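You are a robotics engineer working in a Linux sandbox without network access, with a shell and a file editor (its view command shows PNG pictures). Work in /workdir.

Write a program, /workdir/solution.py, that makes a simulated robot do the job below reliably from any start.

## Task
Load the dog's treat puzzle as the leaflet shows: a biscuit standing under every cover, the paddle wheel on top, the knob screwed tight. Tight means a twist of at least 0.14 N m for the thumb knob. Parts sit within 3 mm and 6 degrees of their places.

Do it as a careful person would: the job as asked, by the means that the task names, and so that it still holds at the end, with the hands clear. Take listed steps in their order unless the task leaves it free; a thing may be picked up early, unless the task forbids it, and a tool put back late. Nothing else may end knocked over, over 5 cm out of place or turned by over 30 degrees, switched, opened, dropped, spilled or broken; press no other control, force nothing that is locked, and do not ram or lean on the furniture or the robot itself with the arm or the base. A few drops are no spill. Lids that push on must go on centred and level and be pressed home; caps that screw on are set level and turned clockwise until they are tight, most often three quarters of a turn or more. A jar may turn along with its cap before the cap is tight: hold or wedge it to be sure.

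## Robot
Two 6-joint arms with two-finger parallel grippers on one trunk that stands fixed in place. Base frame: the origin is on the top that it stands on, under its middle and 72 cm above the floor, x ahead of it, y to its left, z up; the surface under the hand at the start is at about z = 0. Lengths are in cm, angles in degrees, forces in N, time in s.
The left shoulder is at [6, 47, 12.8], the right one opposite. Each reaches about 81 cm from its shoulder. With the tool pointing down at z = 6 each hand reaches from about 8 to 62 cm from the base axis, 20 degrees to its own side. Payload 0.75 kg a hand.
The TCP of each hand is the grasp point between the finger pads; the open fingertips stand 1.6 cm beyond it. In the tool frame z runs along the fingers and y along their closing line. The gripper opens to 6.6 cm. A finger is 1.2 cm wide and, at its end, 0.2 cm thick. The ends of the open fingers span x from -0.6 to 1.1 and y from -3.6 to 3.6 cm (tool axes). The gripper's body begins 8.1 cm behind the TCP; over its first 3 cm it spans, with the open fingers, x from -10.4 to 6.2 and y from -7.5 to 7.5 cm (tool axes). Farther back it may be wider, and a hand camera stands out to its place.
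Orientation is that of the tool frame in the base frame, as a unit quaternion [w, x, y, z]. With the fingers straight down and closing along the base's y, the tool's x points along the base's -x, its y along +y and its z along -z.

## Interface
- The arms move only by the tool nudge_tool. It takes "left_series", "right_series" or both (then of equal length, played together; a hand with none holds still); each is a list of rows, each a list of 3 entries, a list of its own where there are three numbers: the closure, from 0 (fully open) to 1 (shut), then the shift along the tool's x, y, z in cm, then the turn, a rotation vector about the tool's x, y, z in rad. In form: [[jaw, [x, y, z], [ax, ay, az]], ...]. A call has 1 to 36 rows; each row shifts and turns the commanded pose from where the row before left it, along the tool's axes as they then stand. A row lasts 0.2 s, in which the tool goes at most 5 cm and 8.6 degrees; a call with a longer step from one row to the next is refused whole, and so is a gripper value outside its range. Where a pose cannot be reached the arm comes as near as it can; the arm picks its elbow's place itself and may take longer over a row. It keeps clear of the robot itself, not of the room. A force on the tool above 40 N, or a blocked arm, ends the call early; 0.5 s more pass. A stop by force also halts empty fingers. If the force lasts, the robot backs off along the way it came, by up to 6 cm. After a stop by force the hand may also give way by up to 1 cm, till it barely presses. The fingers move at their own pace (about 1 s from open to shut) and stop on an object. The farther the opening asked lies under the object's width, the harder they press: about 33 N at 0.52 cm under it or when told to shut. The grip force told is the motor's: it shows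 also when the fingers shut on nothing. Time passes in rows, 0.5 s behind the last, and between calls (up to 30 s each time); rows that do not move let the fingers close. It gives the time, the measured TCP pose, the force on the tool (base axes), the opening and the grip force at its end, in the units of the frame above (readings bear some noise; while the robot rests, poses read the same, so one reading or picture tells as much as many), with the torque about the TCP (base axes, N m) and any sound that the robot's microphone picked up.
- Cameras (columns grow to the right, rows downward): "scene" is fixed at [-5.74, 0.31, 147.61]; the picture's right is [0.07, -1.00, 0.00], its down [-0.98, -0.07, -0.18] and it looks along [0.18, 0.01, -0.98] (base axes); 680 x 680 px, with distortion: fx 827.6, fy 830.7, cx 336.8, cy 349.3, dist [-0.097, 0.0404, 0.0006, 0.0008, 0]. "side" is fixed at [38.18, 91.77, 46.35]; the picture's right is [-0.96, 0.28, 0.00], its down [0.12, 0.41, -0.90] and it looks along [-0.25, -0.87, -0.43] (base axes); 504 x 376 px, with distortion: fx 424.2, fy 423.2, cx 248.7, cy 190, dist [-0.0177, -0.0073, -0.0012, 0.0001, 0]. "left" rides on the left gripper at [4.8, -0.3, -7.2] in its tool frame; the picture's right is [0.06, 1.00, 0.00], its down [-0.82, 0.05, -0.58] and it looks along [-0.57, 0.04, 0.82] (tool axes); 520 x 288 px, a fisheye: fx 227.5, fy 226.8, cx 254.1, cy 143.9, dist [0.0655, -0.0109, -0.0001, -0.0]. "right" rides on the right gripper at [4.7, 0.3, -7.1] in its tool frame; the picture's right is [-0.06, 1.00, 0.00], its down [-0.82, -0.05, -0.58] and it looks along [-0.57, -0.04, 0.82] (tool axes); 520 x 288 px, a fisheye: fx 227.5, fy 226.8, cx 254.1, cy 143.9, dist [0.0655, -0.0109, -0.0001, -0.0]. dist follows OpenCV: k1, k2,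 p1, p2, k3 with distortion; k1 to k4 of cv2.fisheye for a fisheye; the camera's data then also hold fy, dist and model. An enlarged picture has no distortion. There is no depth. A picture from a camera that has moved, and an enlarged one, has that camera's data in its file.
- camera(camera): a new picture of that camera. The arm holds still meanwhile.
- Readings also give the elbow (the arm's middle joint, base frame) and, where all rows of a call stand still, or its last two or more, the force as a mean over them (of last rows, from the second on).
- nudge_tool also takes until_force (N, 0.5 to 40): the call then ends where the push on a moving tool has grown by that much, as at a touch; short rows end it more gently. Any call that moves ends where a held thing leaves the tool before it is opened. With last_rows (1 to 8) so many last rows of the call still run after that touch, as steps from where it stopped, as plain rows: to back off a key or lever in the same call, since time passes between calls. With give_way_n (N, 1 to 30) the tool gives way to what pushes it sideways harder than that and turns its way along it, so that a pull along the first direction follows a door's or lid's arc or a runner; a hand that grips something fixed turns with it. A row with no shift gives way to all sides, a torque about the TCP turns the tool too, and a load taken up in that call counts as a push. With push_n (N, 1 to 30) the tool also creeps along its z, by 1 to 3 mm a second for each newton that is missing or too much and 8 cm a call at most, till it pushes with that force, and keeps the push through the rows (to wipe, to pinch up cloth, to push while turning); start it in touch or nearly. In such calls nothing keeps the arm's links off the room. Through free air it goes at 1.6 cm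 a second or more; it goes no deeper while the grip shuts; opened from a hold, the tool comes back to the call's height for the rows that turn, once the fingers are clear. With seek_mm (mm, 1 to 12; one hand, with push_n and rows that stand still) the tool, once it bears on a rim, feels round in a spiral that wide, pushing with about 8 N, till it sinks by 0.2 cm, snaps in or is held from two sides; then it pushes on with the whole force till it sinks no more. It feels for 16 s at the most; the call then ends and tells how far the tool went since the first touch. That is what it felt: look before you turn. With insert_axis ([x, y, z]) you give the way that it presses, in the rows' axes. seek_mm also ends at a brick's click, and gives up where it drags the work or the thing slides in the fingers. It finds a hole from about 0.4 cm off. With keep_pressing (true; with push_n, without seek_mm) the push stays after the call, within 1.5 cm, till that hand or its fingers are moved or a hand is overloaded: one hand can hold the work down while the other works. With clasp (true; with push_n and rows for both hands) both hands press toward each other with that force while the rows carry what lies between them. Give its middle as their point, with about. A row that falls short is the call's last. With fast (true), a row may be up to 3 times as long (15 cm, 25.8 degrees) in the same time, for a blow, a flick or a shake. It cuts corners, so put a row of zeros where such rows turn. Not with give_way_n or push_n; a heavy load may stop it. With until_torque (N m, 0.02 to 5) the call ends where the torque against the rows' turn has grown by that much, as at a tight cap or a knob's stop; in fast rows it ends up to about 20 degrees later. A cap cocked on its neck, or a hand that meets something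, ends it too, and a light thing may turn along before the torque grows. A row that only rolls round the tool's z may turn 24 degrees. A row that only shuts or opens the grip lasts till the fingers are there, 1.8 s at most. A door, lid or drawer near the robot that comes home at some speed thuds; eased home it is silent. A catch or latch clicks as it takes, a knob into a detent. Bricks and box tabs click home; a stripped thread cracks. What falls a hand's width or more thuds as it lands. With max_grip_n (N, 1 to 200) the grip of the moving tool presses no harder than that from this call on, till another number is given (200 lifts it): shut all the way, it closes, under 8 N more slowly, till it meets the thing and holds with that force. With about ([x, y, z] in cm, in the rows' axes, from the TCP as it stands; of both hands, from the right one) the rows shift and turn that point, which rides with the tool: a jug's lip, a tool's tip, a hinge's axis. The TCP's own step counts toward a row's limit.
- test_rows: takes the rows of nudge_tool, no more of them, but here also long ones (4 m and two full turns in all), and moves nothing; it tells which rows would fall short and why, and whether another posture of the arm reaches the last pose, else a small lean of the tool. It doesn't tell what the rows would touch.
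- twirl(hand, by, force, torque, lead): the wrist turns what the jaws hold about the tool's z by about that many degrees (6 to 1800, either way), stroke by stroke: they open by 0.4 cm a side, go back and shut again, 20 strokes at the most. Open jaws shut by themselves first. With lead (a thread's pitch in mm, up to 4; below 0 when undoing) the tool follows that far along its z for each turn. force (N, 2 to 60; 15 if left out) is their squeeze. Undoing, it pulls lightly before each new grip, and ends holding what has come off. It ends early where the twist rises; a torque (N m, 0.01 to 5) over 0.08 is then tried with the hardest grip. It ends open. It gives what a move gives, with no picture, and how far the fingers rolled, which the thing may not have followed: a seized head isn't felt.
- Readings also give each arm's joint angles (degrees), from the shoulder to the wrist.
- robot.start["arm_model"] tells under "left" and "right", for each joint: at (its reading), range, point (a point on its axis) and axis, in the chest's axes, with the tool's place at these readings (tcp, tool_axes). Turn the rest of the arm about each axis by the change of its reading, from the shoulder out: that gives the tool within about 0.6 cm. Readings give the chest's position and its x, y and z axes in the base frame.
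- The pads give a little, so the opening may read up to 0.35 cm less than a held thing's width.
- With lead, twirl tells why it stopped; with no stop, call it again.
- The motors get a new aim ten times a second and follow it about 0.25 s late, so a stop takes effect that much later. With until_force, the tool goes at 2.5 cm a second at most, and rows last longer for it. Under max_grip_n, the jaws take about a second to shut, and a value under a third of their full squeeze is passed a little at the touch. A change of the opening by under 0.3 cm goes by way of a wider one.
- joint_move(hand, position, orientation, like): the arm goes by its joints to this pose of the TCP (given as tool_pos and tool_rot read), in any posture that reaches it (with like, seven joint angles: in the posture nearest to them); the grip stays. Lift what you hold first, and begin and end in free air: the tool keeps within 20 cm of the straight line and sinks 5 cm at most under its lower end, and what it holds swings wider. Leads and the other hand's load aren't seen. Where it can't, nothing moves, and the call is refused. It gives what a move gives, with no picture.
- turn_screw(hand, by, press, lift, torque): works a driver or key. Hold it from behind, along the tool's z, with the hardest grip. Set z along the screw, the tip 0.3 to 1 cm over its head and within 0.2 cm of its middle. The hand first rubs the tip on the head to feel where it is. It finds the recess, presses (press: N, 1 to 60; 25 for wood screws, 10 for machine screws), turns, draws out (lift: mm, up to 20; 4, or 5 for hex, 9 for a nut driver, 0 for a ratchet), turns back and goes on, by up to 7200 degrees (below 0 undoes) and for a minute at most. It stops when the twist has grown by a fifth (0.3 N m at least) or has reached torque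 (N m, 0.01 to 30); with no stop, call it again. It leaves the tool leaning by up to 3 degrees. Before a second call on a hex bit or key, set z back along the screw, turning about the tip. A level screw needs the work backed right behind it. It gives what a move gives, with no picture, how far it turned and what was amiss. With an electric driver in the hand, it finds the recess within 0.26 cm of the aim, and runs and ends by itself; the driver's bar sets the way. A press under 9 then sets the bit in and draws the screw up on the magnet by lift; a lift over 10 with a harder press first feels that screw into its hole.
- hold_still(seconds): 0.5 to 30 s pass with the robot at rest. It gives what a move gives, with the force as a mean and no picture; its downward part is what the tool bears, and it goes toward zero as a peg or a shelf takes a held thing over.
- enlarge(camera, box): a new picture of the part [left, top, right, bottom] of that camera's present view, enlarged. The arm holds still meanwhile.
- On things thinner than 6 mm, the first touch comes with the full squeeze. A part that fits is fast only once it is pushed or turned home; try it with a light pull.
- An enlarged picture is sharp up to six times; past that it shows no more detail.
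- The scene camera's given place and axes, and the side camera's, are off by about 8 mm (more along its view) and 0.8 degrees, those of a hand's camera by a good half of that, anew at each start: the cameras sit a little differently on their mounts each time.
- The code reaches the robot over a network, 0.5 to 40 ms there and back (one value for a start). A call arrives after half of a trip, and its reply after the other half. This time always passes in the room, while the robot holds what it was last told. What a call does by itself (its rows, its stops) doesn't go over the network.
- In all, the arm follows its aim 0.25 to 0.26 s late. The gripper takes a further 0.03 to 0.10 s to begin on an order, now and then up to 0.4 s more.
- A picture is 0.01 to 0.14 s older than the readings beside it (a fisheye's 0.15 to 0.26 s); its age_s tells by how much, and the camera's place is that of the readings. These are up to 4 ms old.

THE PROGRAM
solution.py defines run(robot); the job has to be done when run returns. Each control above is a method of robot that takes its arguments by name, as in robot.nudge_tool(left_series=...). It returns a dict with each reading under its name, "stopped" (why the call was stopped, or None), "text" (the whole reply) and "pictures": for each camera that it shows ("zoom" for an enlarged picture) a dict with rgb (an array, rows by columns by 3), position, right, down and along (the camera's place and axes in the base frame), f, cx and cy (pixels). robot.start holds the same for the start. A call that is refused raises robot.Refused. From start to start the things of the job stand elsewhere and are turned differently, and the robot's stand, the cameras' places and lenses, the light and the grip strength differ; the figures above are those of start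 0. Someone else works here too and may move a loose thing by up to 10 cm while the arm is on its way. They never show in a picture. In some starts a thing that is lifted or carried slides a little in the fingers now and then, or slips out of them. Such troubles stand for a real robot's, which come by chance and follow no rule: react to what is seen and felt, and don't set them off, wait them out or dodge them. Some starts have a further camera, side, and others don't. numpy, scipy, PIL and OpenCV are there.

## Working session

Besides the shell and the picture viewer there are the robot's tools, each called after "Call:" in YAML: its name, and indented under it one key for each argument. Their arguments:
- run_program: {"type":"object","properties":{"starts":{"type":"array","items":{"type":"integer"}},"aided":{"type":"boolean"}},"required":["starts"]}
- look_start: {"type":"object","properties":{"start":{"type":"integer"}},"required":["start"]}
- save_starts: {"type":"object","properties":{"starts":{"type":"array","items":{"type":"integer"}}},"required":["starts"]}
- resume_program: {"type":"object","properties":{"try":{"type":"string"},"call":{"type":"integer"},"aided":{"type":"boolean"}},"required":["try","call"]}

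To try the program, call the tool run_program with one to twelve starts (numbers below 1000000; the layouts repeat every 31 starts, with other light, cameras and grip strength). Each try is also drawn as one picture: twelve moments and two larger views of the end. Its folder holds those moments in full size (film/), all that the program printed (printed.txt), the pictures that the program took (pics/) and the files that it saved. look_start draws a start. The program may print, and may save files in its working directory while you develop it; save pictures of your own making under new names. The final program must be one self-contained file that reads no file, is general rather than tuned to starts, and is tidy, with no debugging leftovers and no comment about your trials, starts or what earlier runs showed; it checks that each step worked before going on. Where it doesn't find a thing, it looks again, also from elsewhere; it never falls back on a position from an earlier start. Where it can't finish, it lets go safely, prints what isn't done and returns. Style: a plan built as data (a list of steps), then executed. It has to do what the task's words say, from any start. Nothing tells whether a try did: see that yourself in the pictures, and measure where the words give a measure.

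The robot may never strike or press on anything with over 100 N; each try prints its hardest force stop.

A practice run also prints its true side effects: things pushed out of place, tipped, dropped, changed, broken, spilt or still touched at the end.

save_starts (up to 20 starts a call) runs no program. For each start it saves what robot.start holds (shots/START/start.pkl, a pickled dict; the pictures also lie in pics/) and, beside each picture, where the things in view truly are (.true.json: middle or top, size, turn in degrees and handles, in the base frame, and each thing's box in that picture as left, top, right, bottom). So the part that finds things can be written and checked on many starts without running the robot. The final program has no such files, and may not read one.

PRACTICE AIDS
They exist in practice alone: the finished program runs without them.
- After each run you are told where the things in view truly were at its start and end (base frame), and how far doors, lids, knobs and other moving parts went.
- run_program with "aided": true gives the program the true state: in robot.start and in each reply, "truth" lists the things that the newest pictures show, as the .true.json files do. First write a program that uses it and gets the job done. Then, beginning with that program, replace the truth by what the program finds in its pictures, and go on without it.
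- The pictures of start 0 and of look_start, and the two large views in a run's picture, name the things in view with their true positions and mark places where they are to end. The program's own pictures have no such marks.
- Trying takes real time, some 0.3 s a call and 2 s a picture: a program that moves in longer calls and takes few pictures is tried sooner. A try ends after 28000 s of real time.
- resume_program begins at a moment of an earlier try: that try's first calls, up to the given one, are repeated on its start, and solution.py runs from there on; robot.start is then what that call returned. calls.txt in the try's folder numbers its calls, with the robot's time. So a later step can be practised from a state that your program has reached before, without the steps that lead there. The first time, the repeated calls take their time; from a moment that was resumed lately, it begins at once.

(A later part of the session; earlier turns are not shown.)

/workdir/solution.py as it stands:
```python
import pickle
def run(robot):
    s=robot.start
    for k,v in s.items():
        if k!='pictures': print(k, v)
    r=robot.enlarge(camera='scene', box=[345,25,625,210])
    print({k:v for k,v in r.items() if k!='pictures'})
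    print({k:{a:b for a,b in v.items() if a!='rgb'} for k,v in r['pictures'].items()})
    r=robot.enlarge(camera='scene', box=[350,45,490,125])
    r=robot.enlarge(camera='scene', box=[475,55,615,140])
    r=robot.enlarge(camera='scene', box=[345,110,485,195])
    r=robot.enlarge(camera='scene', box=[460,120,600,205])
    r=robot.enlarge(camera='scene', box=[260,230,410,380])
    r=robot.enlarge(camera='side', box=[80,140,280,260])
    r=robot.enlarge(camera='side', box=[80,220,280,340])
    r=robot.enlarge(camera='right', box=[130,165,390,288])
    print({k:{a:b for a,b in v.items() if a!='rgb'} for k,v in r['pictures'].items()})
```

View /workdir/runs/002_start0/pics/001_zoom.png

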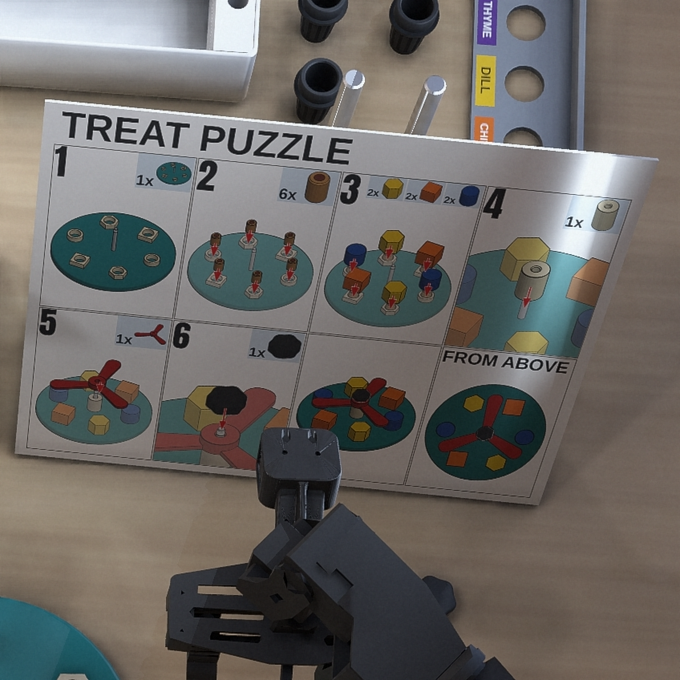

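View /workdir/runs/002_start0/pics/003_zoom.png

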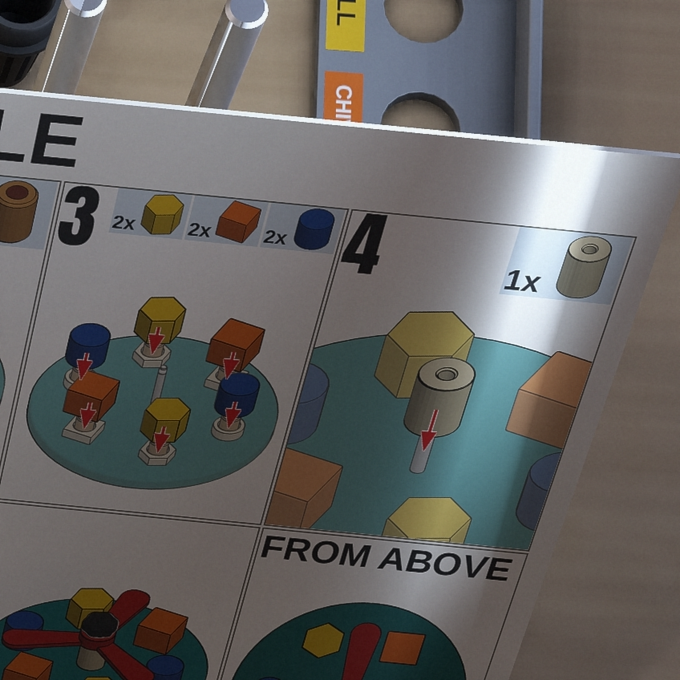

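View /workdir/runs/002_start0/pics/004_zoom.png

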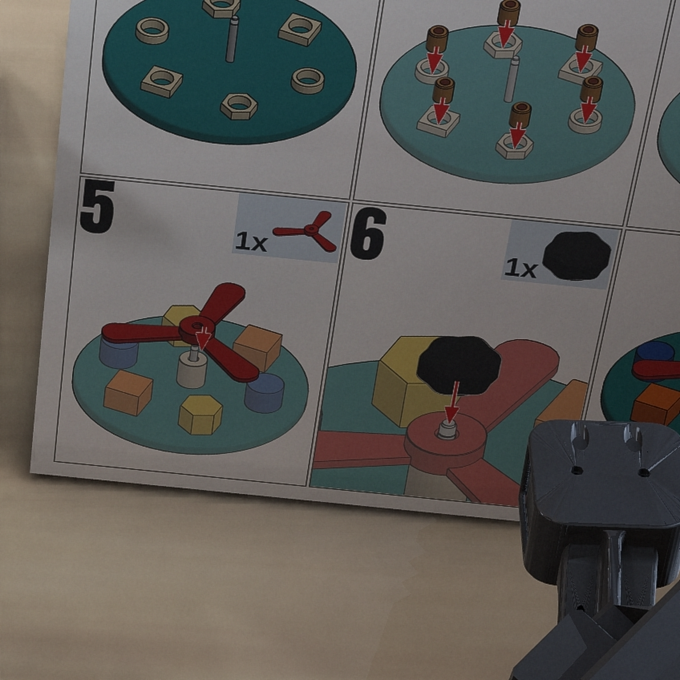

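View /workdir/runs/002_start0/pics/005_zoom.png

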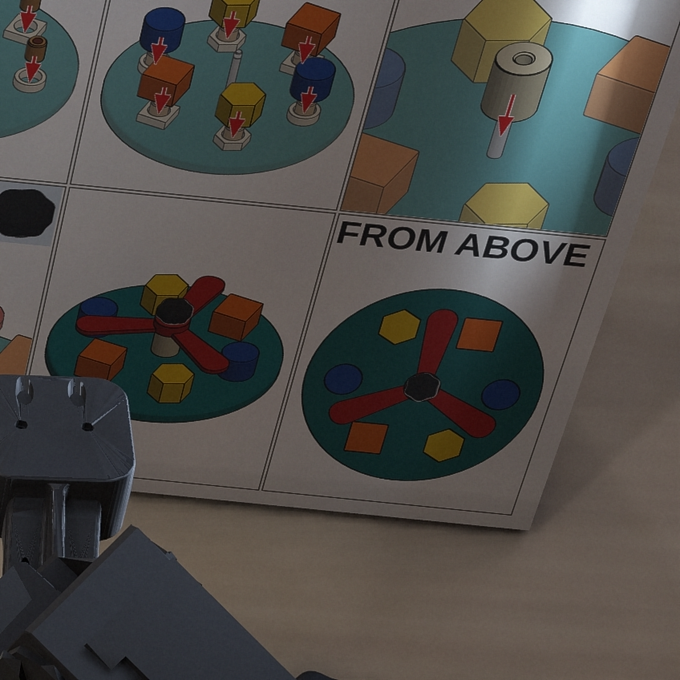

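View /workdir/runs/002_start0/pics/006_zoom.png

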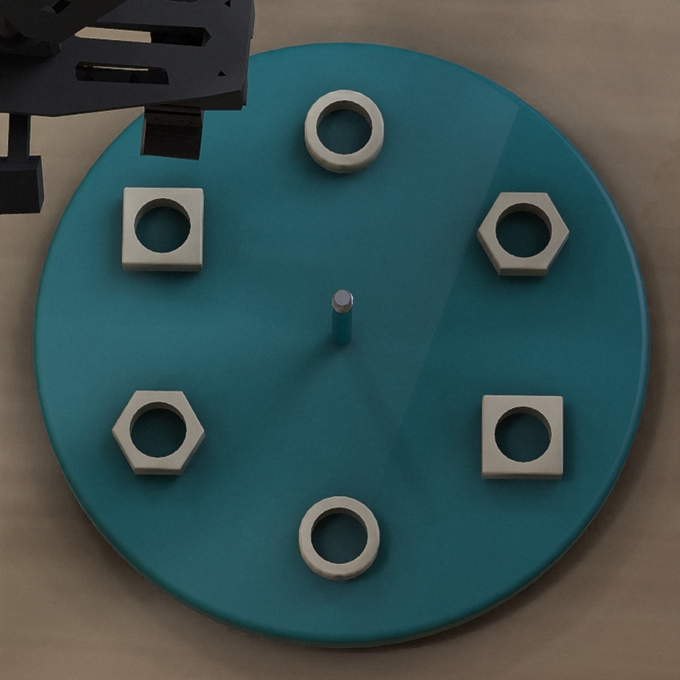

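View /workdir/runs/002_start0/pics/007_zoom.png

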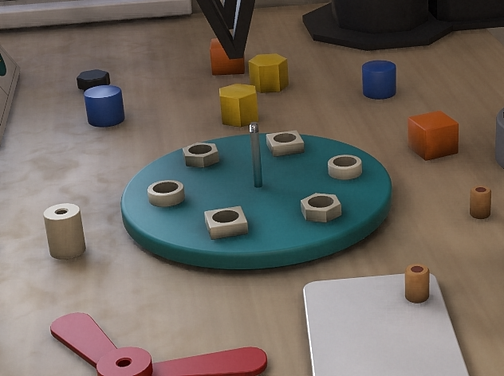

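View /workdir/runs/002_start0/pics/008_zoom.png

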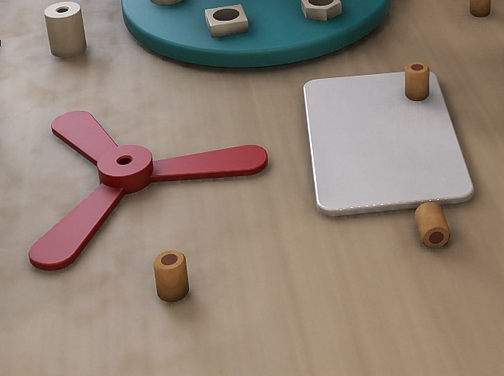

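```bash
cd /workdir; cat > mont.py <<'E'
import sys, cv2, numpy as np
def mont(files, cols, w=None, out='/workdir/m.png', labels=None):
    ims=[cv2.imread(f) if isinstance(f,str) else f for f in files]
    if w: ims=[cv2.resize(i,(w,int(i.shape[0]*w/i.shape[1])),interpolation=cv2.INTER_AREA if w<i.shape[1] else cv2.INTER_CUBIC) for i in ims]
    H=max(i.shape[0] for i in ims); W=max(i.shape[1] for i in ims)
    rows=(len(ims)+cols-1)//cols
    M=np.zeros((rows*H,cols*W,3),np.uint8)
    for k,i in enumerate(ims):
        r,c=divmod(k,cols); M[r*H:r*H+i.shape[0],c*W:c*W+i.shape[1]]=i
        lab=labels[k] if labels else (files[k].split('/')[-1][:-4] if isinstance(files[k],str) else str(k))
        cv2.putText(M,str(lab),(c*W+3,r*H+14),0,0.5,(0,255,255),1)
    cv2.imwrite(out,M)
if __name__=='__main__':
    mont(sys.argv[4:],int(sys.argv[2]),int(sys.argv[3]) or None,sys.argv[1])
E
python3 - <<'E'
from mont import *
import json,glob,pickle
for a in (0,1):
    mont([cv2.imread(f'shots/{i}/pics/000_scene.png')[0:560] for i in range(1+9*a,10+9*a)],3,None,f'm{a}.png',labels=list(range(1+9*a,10+9*a)))
for i in range(20):
    s=pickle.load(open(f'shots/{i}/start.pkl','rb'))
    T={}
    for f in glob.glob(f'shots/{i}/pics/*.true.json'):
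        for t in json.load(open(f))['things']:
            T[(t['name'],tuple(t['centre']))]=t
    print(i, list(s['pictures']), s['pictures']['scene']['position'], s['left_tool_pos'], s['right_tool_pos'], s['chest position'], s['arm_model']['left']['point'][1])
    for k,t in sorted(T.items()):
        if i<3 or t['tilt'] or 'board' in t['name'] or t['foot_top_z'][0]>0.1: print('    ',t['name'],t['centre'],t['size'],t['yaw'],t['tilt'],t['foot_top_z'])
    print('   n',len(T))
E
```

```text
0 ['scene', 'right', 'left', 'side'] [ -5.74   0.31 147.61] [32.52, 13.61, 21.43] [31.22, -16.52, 24.65] [0.01, 0.0, 12.82] [6.0, 47.0, 0.0]
     dog biscuit [7.5, 27.9, 1.3] [1.9, 1.9, 2.6] 11.0 0 [0.0, 2.6]
     dog biscuit [8.7, 21.0, 1.3] [1.9, 1.9, 2.6] 17.0 0 [0.0, 2.6]
     dog biscuit [10.1, 9.8, 1.3] [1.9, 1.9, 2.6] -140.0 0 [0.0, 2.6]
     dog biscuit [19.8, 22.9, 2.0] [1.9, 1.9, 2.6] -90.0 0 [0.7, 3.3]
     dog biscuit [23.0, 38.6, 0.9] [1.9, 1.9, 2.6] -4.0 90 [-0.2, 2.1]
     dog biscuit [39.9, 39.4, 1.3] [1.9, 1.9, 2.6] 117.0 0 [0.0, 2.6]
     hexagonal cover [24.3, -27.6, 1.8] [4.0, 4.6, 3.5] 84.0 0 [0.0, 3.5]
     hexagonal cover [28.9, -18.5, 1.8] [4.0, 4.6, 3.5] -64.0 0 [0.0, 3.5]
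     paddle wheel [40.3, 26.9, 0.8] [17.8, 15.8, 1.6] 87.0 0 [0.0, 1.6]
     round cover [12.1, -22.1, 1.8] [4.0, 4.0, 3.5] -132.0 0 [0.0, 3.5]
     round cover [43.2, -22.2, 1.8] [4.0, 4.0, 3.5] -37.0 0 [0.0, 3.5]
     spinner hub [46.7, 6.6, 2.0] [3.0, 3.0, 3.9] 172.0 0 [0.0, 3.9]
     square cover [10.4, -5.0, 1.8] [4.0, 4.0, 3.5] 103.0 0 [0.0, 3.5]
     square cover [28.3, -34.9, 1.8] [4.0, 4.0, 3.5] -98.0 0 [0.0, 3.5]
     thumb knob [44.4, -32.3, 1.0] [3.7, 3.7, 1.9] 104.0 0 [0.0, 1.9]
     treat puzzle board [29.5, 2.4, 4.2] [25.0, 25.0, 8.4] -176.0 0 [0.0, 8.4]
   n 16
1 ['scene', 'right', 'left', 'side'] [-48.96  94.25  81.48] [39.68, 46.96, 29.51] [34.63, -34.34, 30.2] [-0.01, -0.0, 12.79] [6.0, 47.0, 0.0]
     dog biscuit [1.4, 12.1, 1.3] [1.9, 1.9, 2.6] 51.0 0 [0.0, 2.6]
     dog biscuit [11.2, 0.7, 1.3] [1.9, 1.9, 2.6] -171.0 0 [0.0, 2.6]
     dog biscuit [14.8, -6.4, 1.3] [1.9, 1.9, 2.6] -159.0 0 [0.0, 2.6]
     dog biscuit [19.6, 15.8, 2.0] [1.9, 1.9, 2.6] -135.0 0 [0.7, 3.3]
     dog biscuit [28.8, 38.5, 1.3] [1.9, 1.9, 2.6] -103.0 0 [0.0, 2.6]
     dog biscuit [37.3, 37.3, 1.3] [1.9, 1.9, 2.6] -93.0 0 [0.0, 2.6]
     hexagonal cover [15.4, -27.9, 1.8] [4.0, 4.6, 3.5] -89.0 0 [0.0, 3.5]
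     hexagonal cover [22.3, -45.2, 1.8] [4.0, 4.6, 3.5] 156.0 0 [0.0, 3.5]
     paddle wheel [42.5, 24.1, 0.8] [17.8, 15.8, 1.6] 93.0 0 [0.0, 1.6]
     round cover [14.0, -17.6, 1.8] [4.0, 4.0, 3.5] 71.0 0 [0.0, 3.5]
     round cover [28.4, -35.2, 1.8] [4.0, 4.0, 3.5] -71.0 0 [0.0, 3.5]
     spinner hub [15.4, -32.1, 2.0] [3.0, 3.0, 3.9] 119.0 0 [0.0, 3.9]
     square cover [27.7, -25.0, 1.8] [4.0, 4.0, 3.5] 76.0 0 [0.0, 3.5]
     square cover [38.9, -21.1, 1.8] [4.0, 4.0, 3.5] -95.0 0 [0.0, 3.5]
     thumb knob [39.8, -41.0, 1.0] [3.7, 3.7, 1.9] -46.0 0 [0.0, 1.9]
     treat puzzle board [33.3, -2.9, 4.2] [25.0, 25.0, 8.4] -88.0 0 [0.0, 8.4]
   n 16
2 ['scene', 'right', 'left', 'side'] [-16.65   0.57 143.95] [28.71, 1.14, 22.99] [32.76, -25.97, 25.42] [-0.01, -0.01, 12.81] [6.0, 47.0, 0.0]
     dog biscuit [2.2, 10.3, 1.3] [1.9, 1.9, 2.6] 27.0 0 [0.0, 2.6]
     dog biscuit [11.1, 4.7, 1.3] [1.9, 1.9, 2.6] 141.0 0 [0.0, 2.6]
     dog biscuit [14.7, 15.6, 0.9] [1.9, 1.9, 2.6] -174.0 90 [-0.2, 2.1]
     dog biscuit [19.9, 18.7, 2.0] [1.9, 1.9, 2.6] 128.0 0 [0.7, 3.3]
     dog biscuit [26.0, 42.9, 1.3] [1.9, 1.9, 2.6] 73.0 0 [0.0, 2.6]
     dog biscuit [43.6, 10.2, 1.3] [1.9, 1.9, 2.6] -88.0 0 [0.0, 2.6]
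     hexagonal cover [21.3, -36.0, 1.8] [4.0, 4.6, 3.5] 104.0 0 [0.0, 3.5]
     hexagonal cover [22.4, -24.6, 1.8] [4.0, 4.6, 3.5] 165.0 0 [0.0, 3.5]
     paddle wheel [36.7, 29.7, 0.8] [17.8, 15.8, 1.6] 98.0 0 [0.0, 1.6]
     round cover [13.9, -15.1, 1.8] [4.0, 4.0, 3.5] -141.0 0 [0.0, 3.5]
     round cover [19.5, -46.9, 1.8] [4.0, 4.0, 3.5] -23.0 0 [0.0, 3.5]
     spinner hub [26.9, -42.1, 2.0] [3.0, 3.0, 3.9] 102.0 0 [0.0, 3.9]
     square cover [5.3, -12.7, 1.8] [4.0, 4.0, 3.5] 40.0 0 [0.0, 3.5]
     square cover [40.8, -16.0, 1.8] [4.0, 4.0, 3.5] -25.0 0 [0.0, 3.5]
     thumb knob [31.6, -25.6, 1.0] [3.7, 3.7, 1.9] 38.0 0 [0.0, 1.9]
     treat puzzle board [27.0, 2.3, 4.2] [25.0, 25.0, 8.4] -90.0 0 [0.0, 8.4]
   n 16
3 ['scene', 'right', 'left', 'side'] [ -2.51   9.93 109.25] [34.81, 5.24, 21.29] [33.18, -32.13, 28.79] [0.01, -0.01, 12.79] [6.0, 47.0, 0.0]
     treat puzzle board [33.2, -4.3, 4.2] [25.0, 25.0, 8.4] 88.0 0 [0.0, 8.4]
   n 16
4 ['scene', 'right', 'left', 'side'] [-15.48  32.53 144.79] [39.51, 46.91, 23.28] [28.83, -43.54, 23.98] [0.02, 0.01, 12.81] [6.0, 47.0, 0.0]
     dog biscuit [26.8, 23.9, 2.0] [1.9, 1.9, 2.6] 178.0 0 [0.7, 3.3]
     treat puzzle board [35.4, -5.2, 4.2] [25.0, 25.0, 8.4] 1.0 0 [0.0, 8.4]
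   n 16
5 ['scene', 'right', 'left', 'side'] [ -8.68   2.51 113.35] [33.59, 11.09, 23.07] [39.47, -47.04, 22.17] [0.02, 0.01, 12.8] [6.0, 47.0, 0.0]
     dog biscuit [16.7, 20.9, 1.0] [1.9, 1.9, 2.6] -84.0 90 [0.0, 2.0]
     dog biscuit [23.2, 20.0, 2.0] [1.9, 1.9, 2.6] 55.0 0 [0.7, 3.3]
     dog biscuit [28.4, 10.7, 1.0] [1.9, 1.9, 2.6] -2.0 90 [-0.4, 2.3]
     treat puzzle board [33.6, -3.4, 4.2] [25.0, 25.0, 8.4] -93.0 0 [0.0, 8.4]
   n 16
6 ['scene', 'right', 'left', 'side'] [ -8.41  -0.62 107.11] [28.72, 1.2, 22.94] [26.75, -23.22, 33.4] [-0.01, 0.0, 12.8] [6.0, 47.0, 0.0]
     dog biscuit [20.8, 32.7, 2.0] [1.9, 1.9, 2.6] 163.0 0 [0.7, 3.3]
     dog biscuit [25.2, 14.9, 0.9] [1.9, 1.9, 2.6] -179.0 90 [-0.2, 2.1]
     treat puzzle board [32.0, -2.7, 4.2] [25.0, 25.0, 8.4] -90.0 0 [0.0, 8.4]
   n 16
7 ['scene', 'right', 'left', 'side'] [-25.16  44.1   94.39] [39.65, 46.83, 28.12] [37.97, -37.72, 28.75] [0.01, -0.0, 12.81] [6.0, 47.0, 0.0]
     dog biscuit [33.1, 24.5, 0.9] [1.9, 1.9, 2.6] 96.0 90 [-0.2, 2.1]
     treat puzzle board [31.0, -2.5, 4.2] [25.0, 25.0, 8.4] -95.0 0 [0.0, 8.4]
   n 16
8 ['scene', 'right', 'left', 'side'] [  2.75  17.68 107.61] [33.0, 12.35, 21.42] [32.06, -14.65, 21.51] [0.0, -0.02, 12.81] [6.0, 47.0, 0.0]
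     dog biscuit [17.9, 28.0, 0.9] [1.9, 1.9, 2.6] -94.0 90 [-0.2, 2.1]
     dog biscuit [30.4, 27.2, 2.0] [1.9, 1.9, 2.6] -149.0 0 [0.7, 3.3]
     treat puzzle board [30.0, 1.1, 4.2] [25.0, 25.0, 8.4] -92.0 0 [0.0, 8.4]
   n 16
9 ['scene', 'right', 'left', 'side'] [-21.96  49.28  84.19] [34.99, 4.34, 22.93] [33.04, -25.56, 23.27] [0.01, -0.01, 12.81] [6.0, 47.0, 0.0]
     dog biscuit [23.5, 27.5, 2.0] [1.9, 1.9, 2.6] -127.0 0 [0.7, 3.3]
     treat puzzle board [31.3, -3.0, 4.2] [25.0, 25.0, 8.4] -88.0 0 [0.0, 8.4]
   n 16
10 ['scene', 'right', 'left', 'side'] [ -0.37 -25.81 103.52] [28.76, 0.1, 21.3] [42.22, -39.22, 24.18] [0.0, 0.0, 12.81] [6.0, 47.0, 0.0]
     dog biscuit [26.1, 20.3, 2.0] [1.9, 1.9, 2.6] -123.0 0 [0.7, 3.3]
     treat puzzle board [23.5, -1.7, 4.2] [25.0, 25.0, 8.4] -179.0 0 [0.0, 8.4]
   n 16
11 ['scene', 'right', 'left', 'side'] [ 89.86 -50.01  68.19] [32.37, 14.09, 23.1] [33.41, -11.09, 23.08] [0.0, 0.01, 12.79] [6.0, 47.0, 0.0]
     treat puzzle board [32.0, -2.7, 4.2] [25.0, 25.0, 8.4] -90.0 0 [0.0, 8.4]
   n 16
12 ['scene', 'right', 'left', 'side'] [ 56.61  21.78 143.47] [34.24, 8.53, 25.8] [38.49, -28.19, 23.2] [0.0, 0.0, 12.8] [6.0, 47.0, 0.0]
     dog biscuit [23.2, 15.4, 2.0] [1.9, 1.9, 2.6] 94.0 0 [0.7, 3.3]
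     treat puzzle board [33.9, -3.0, 4.2] [25.0, 25.0, 8.4] -90.0 0 [0.0, 8.4]
   n 16
13 ['scene', 'right', 'left', 'side'] [-15.53  30.99 143.01] [35.02, 3.8, 22.94] [33.24, -33.58, 26.38] [0.02, -0.01, 12.8] [6.0, 47.0, 0.0]
     dog biscuit [9.5, 3.0, 2.0] [1.9, 1.9, 2.6] 146.0 0 [0.7, 3.3]
     treat puzzle board [35.6, -1.7, 4.2] [25.0, 25.0, 8.4] -93.0 0 [0.0, 8.4]
   n 16
14 ['scene', 'right', 'left', 'side'] [ -9.8    5.58 107.98] [28.77, 1.69, 22.98] [41.22, -34.16, 23.15] [-0.01, 0.0, 12.8] [6.0, 47.0, 0.0]
     dog biscuit [29.5, 24.4, 2.0] [1.9, 1.9, 2.6] 81.0 0 [0.7, 3.3]
     treat puzzle board [33.6, -7.0, 4.2] [25.0, 25.0, 8.4] -92.0 0 [0.0, 8.4]
   n 16
15 ['scene', 'right', 'left', 'side'] [-15.65  25.44 137.38] [34.53, 7.21, 21.35] [34.3, -28.88, 26.98] [0.01, 0.0, 12.79] [6.0, 47.0, 0.0]
     dog biscuit [18.2, 29.0, 0.9] [1.9, 1.9, 2.6] 45.0 90 [-0.4, 2.3]
     dog biscuit [25.0, 21.9, 2.0] [1.9, 1.9, 2.6] -42.0 0 [0.7, 3.3]
     treat puzzle board [26.1, -6.4, 4.2] [25.0, 25.0, 8.4] -83.0 0 [0.0, 8.4]
   n 16
16 ['scene', 'right', 'left', 'side'] [ 21.51   7.54 116.63] [39.46, 47.15, 20.17] [29.29, -29.85, 33.71] [0.0, 0.01, 12.8] [6.0, 47.0, 0.0]
     dog biscuit [14.6, 15.9, 0.9] [1.9, 1.9, 2.6] -75.0 90 [-0.4, 2.3]
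     dog biscuit [20.0, 19.8, 2.0] [1.9, 1.9, 2.6] -12.0 0 [0.7, 3.3]
     dog biscuit [25.1, 19.2, 2.0] [1.9, 1.9, 2.6] 168.0 0 [0.7, 3.3]
     treat puzzle board [31.7, -4.3, 4.2] [25.0, 25.0, 8.4] -91.0 0 [0.0, 8.4]
   n 16
17 ['scene', 'right', 'left', 'side'] [  1.75 -25.43 115.26] [39.49, 46.98, 20.2] [30.34, -28.89, 32.08] [0.01, 0.0, 12.82] [6.0, 47.0, 0.0]
     dog biscuit [16.5, 13.9, 2.0] [1.9, 1.9, 2.6] -26.0 0 [0.7, 3.3]
     dog biscuit [27.8, 11.2, 0.9] [1.9, 1.9, 2.6] 44.0 90 [-0.2, 2.1]
     treat puzzle board [27.1, -4.0, 4.2] [25.0, 25.0, 8.4] -87.0 0 [0.0, 8.4]
   n 16
18 ['scene', 'right', 'left', 'side'] [-24.71  38.72  99.54] [39.58, 46.87, 26.63] [35.76, -45.51, 27.37] [-0.0, 0.02, 12.8] [6.0, 47.0, 0.0]
     dog biscuit [27.2, 13.9, 2.0] [1.9, 1.9, 2.6] 13.0 0 [0.7, 3.3]
     treat puzzle board [32.0, -2.7, 4.2] [25.0, 25.0, 8.4] -90.0 0 [0.0, 8.4]
   n 16
19 ['scene', 'right', 'left', 'side'] [-22.5   28.86 142.58] [39.59, 47.11, 25.49] [31.63, -35.05, 26.19] [-0.0, -0.01, 12.8] [6.0, 47.0, 0.0]
     dog biscuit [24.5, 24.4, 2.0] [1.9, 1.9, 2.6] 8.0 0 [0.7, 3.3]
     dog biscuit [27.9, 14.3, 0.9] [1.9, 1.9, 2.6] -179.0 90 [-0.4, 2.3]
     dog biscuit [28.9, 33.0, 2.0] [1.9, 1.9, 2.6] -42.0 0 [0.7, 3.3]
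     treat puzzle board [32.0, -2.7, 4.2] [25.0, 25.0, 8.4] -90.0 0 [0.0, 8.4]
   n 16
```

View /workdir/m0.png

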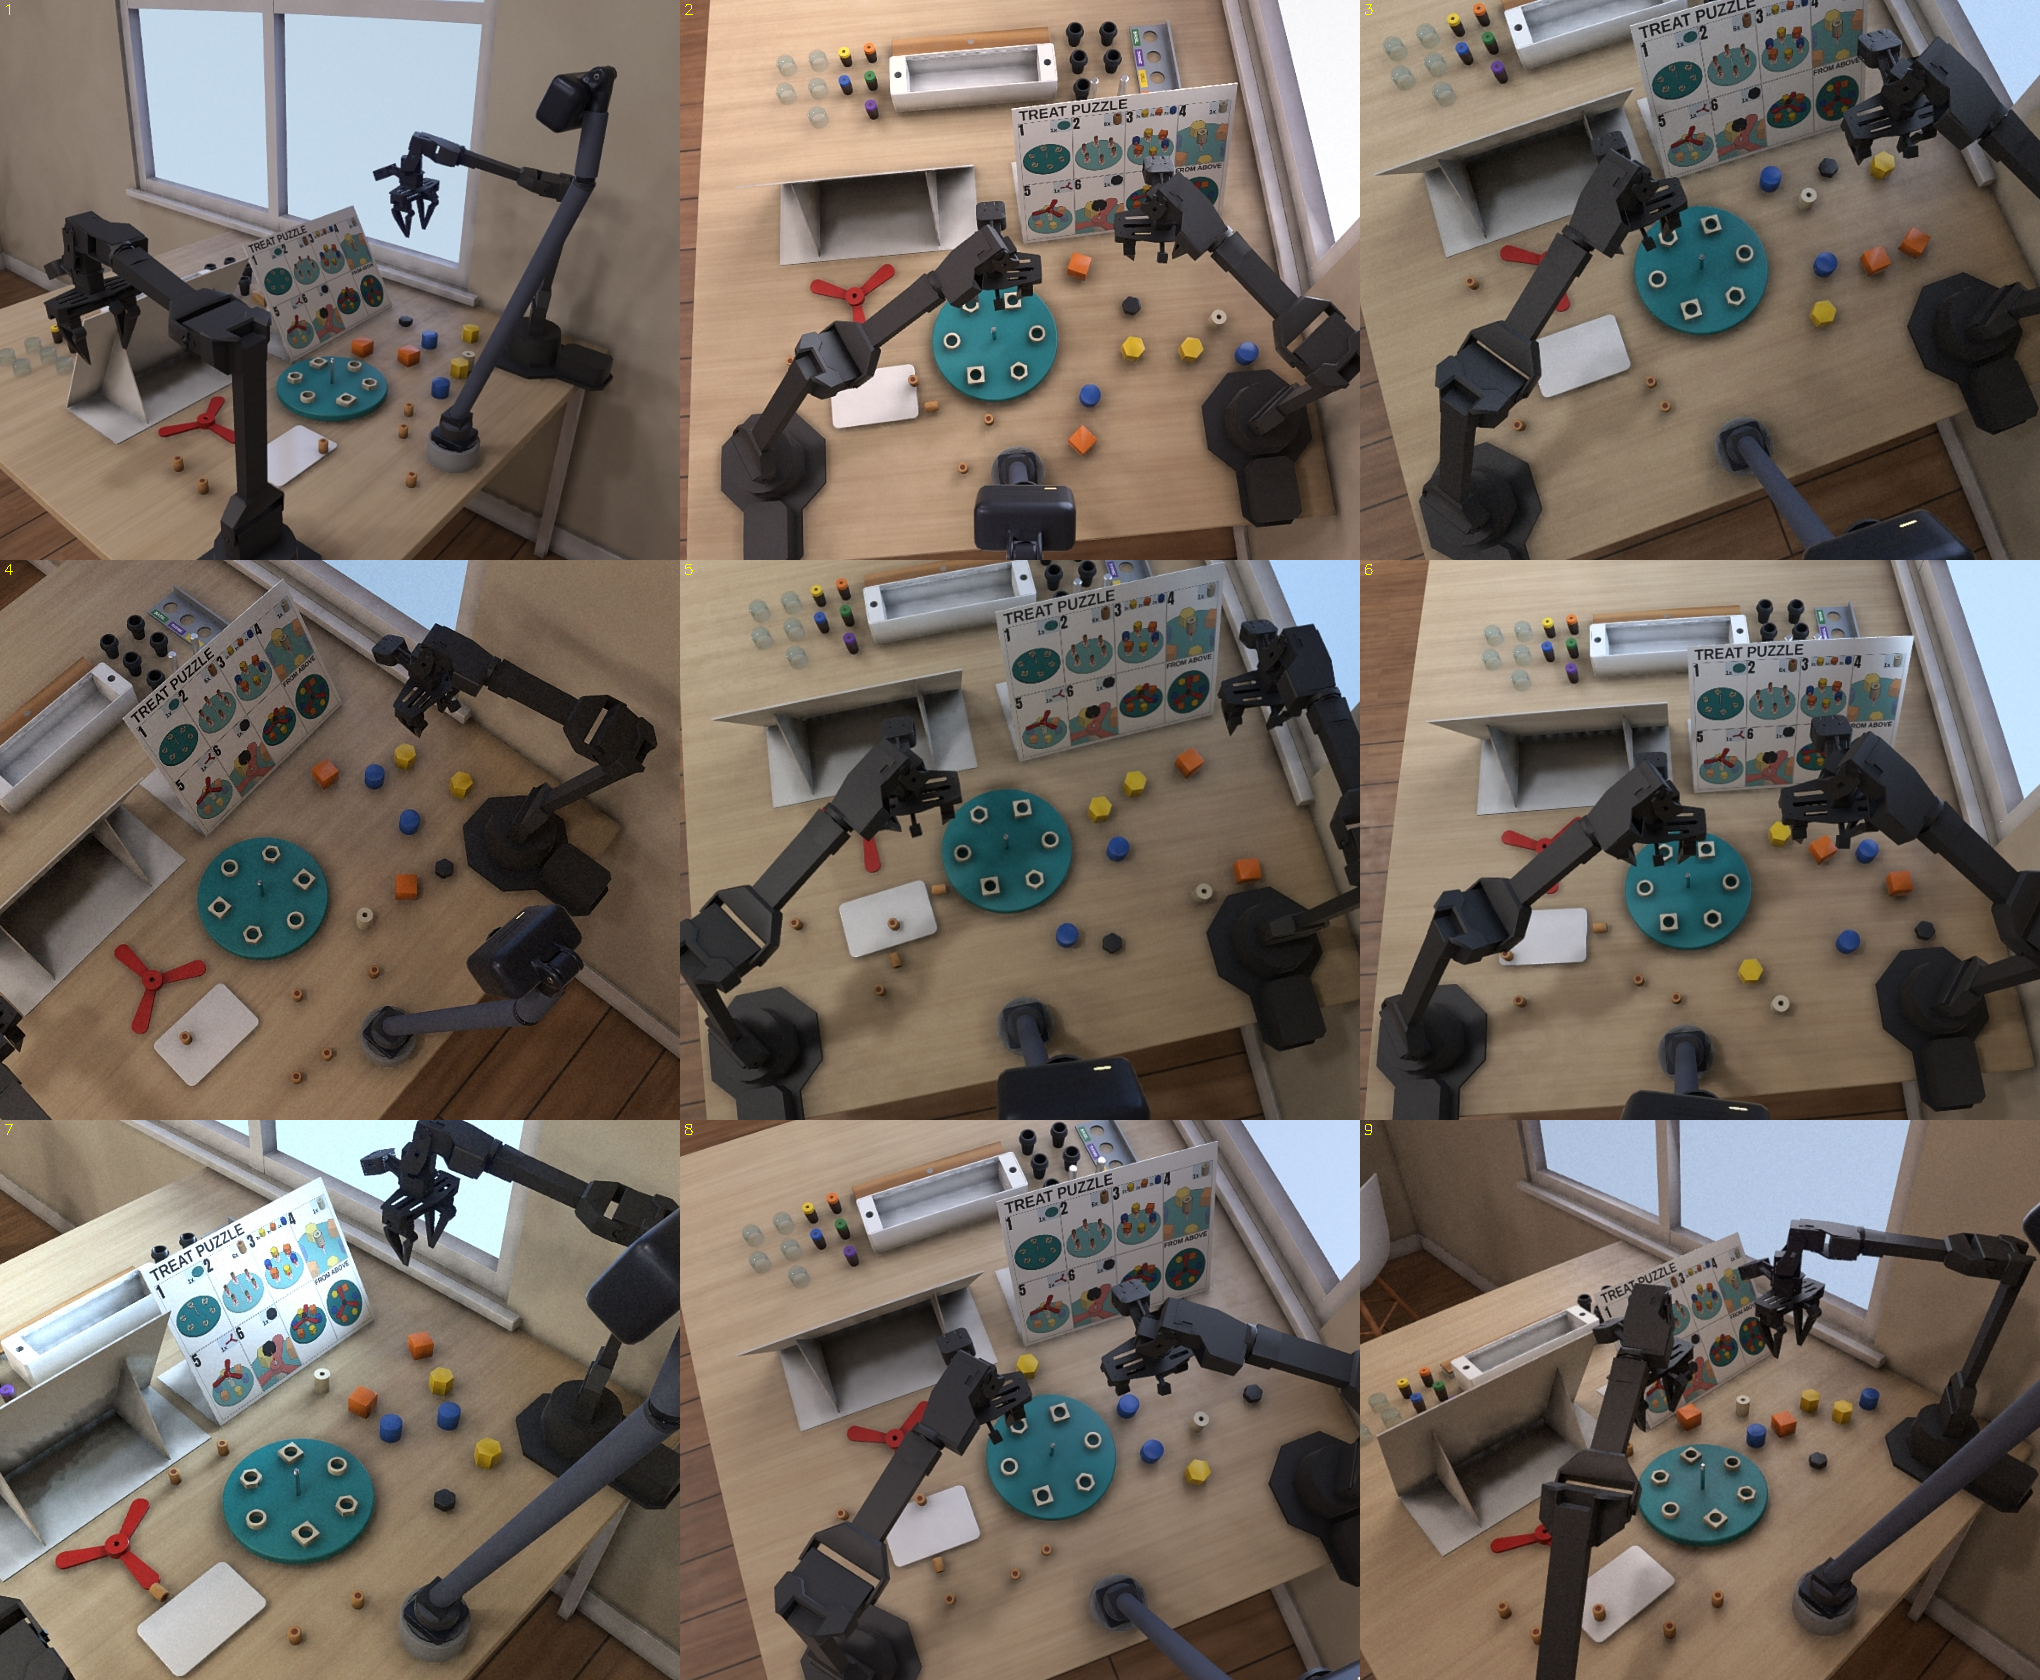

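View /workdir/m1.png

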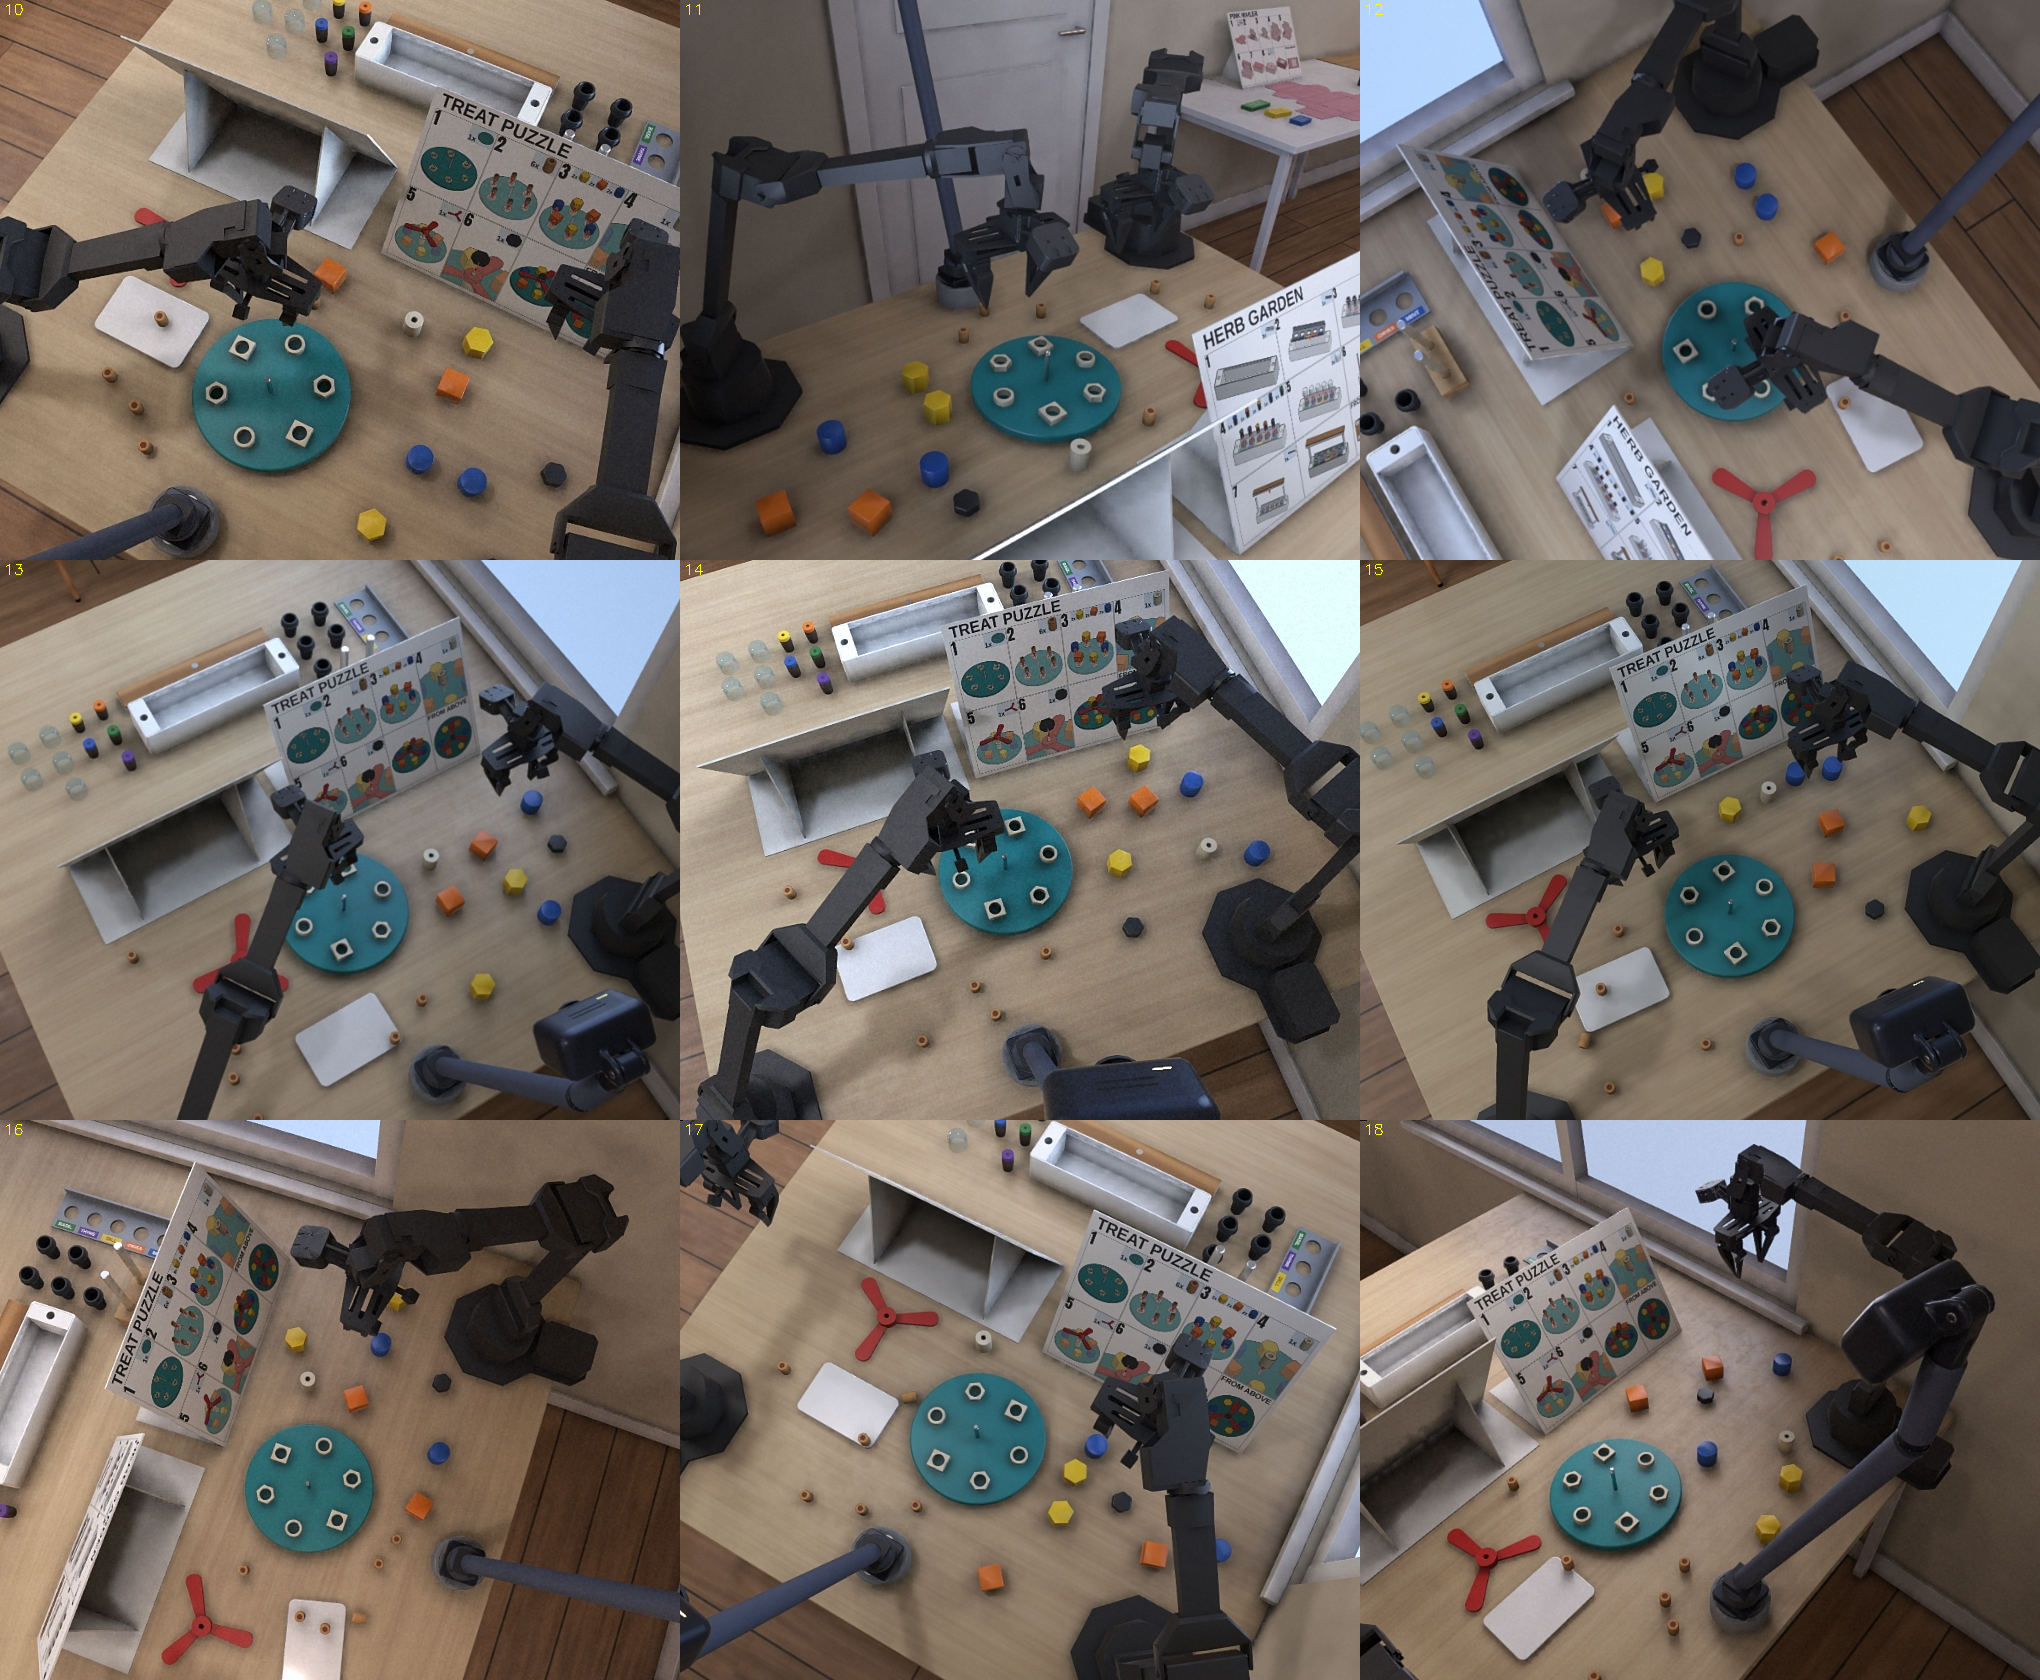

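```bash
cd /workdir; mkdir -p dev; cat > dev/base0.py <<'E'
import numpy as np, time, pickle
from scipy.spatial.transform import Rotation as Rot
def q2R(q): return Rot.from_quat([q[1],q[2],q[3],q[0]]).as_matrix()
DOWN=np.diag([-1.,1,-1])
def Rz(d): return Rot.from_euler('z',d,degrees=True).as_matrix()
def Ry(d): return Rot.from_euler('y',d,degrees=True).as_matrix()
def Rx(d): return Rot.from_euler('x',d,degrees=True).as_matrix()
LOG=[]
class Arm:
    def __init__(s,robot,side):
        s.r=robot; s.side=side; s.take(robot.start); s.cp=s.p.copy(); s.cR=s.R.copy(); s.jaw=0
    def take(s,r):
        s.p=np.array(r[s.side+'_tool_pos']); s.R=q2R(r[s.side+'_tool_rot']); s.last=r
    def rows(s,p,R,jaw,step=3.,n=None):
        rv=Rot.from_matrix(s.cR.T@R).as_rotvec()
        n=n or int(max(1,np.ceil(np.linalg.norm(p-s.cp)/step),np.ceil(np.linalg.norm(rv)/0.14)))
        rows=[];cur=s.cR
        for i in range(n):
            rows.append([jaw,(cur.T@((p-s.cp)/n)).tolist(),(rv/n).tolist()])
            cur=cur@Rot.from_rotvec(rv/n).as_matrix()
        return rows
    def go(s,p,R=None,jaw=None,step=3.,n=None,tail=0,tag='',**kw):
        p=np.array(p,float); R=s.cR if R is None else R; jaw=s.jaw if jaw is None else jaw
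        rows=s.rows(p,R,jaw,step,n)+[[jaw,[0,0,0],[0,0,0]]]*tail
        t0=time.time()
        for i in range(0,len(rows),36):
            r=s.r.nudge_tool(**{s.side+'_series':rows[i:i+36]},**kw)
        s.cp,s.cR,s.jaw=p,R,jaw; s.take(r)
        e=Rot.from_matrix(s.R@R.T).as_rotvec(degrees=True)
        print(tag,s.side,'t',r['t'],'rt %.1f'%(time.time()-t0),'cmd',p.round(2),'err',(s.p-p).round(2),e.round(2),'F',r[s.side+'_contact_force'],'gap',r[s.side+'_finger_gap'],r['stopped'],list(r['pictures']))
        LOG.append(dict(kind='go',side=s.side,cp=p,cR=R,tag=tag,r={k:v for k,v in r.items() if k!='pictures'}))
        return r
def save(): pickle.dump(LOG,open('log.pkl','wb'))
E
cat dev/base0.py > solution.py; cat >> solution.py <<'E'
def run(robot):
    L=Arm(robot,'left'); R=Arm(robot,'right')
    r=R.go([25,-40,25],DOWN); print(r['text'])
    r=L.go([29,3,16],DOWN)
    t0=time.time(); r=robot.camera(camera='left'); print(time.time()-t0, r['text'], r.keys())
    t0=time.time(); r=robot.hold_still(seconds=1); print(time.time()-t0, r['text'])
    for i in range(3): L.go(L.cp,tag='zero')
    for ax in range(3):
        for d in (0.1,0.1,0.1,0.1,0.1,0.1,-0.1,-0.1,-0.1,-0.1,-0.1,-0.1,-0.1,-0.1,1,-1):
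            p=L.cp.copy(); p[ax]+=d; L.go(p,tag='ax%d %+.1f'%(ax,d))
    r=robot.test_rows(left_series=[[0,[0,0,5],[0,0,0]],[0,[20,0,0],[0,0,0]],[0,[10,0,0],[0,0,0]],[0,[0,-40,0],[0,0,0]]]); print(r)
    save()
E
```

```text
(no output)
```

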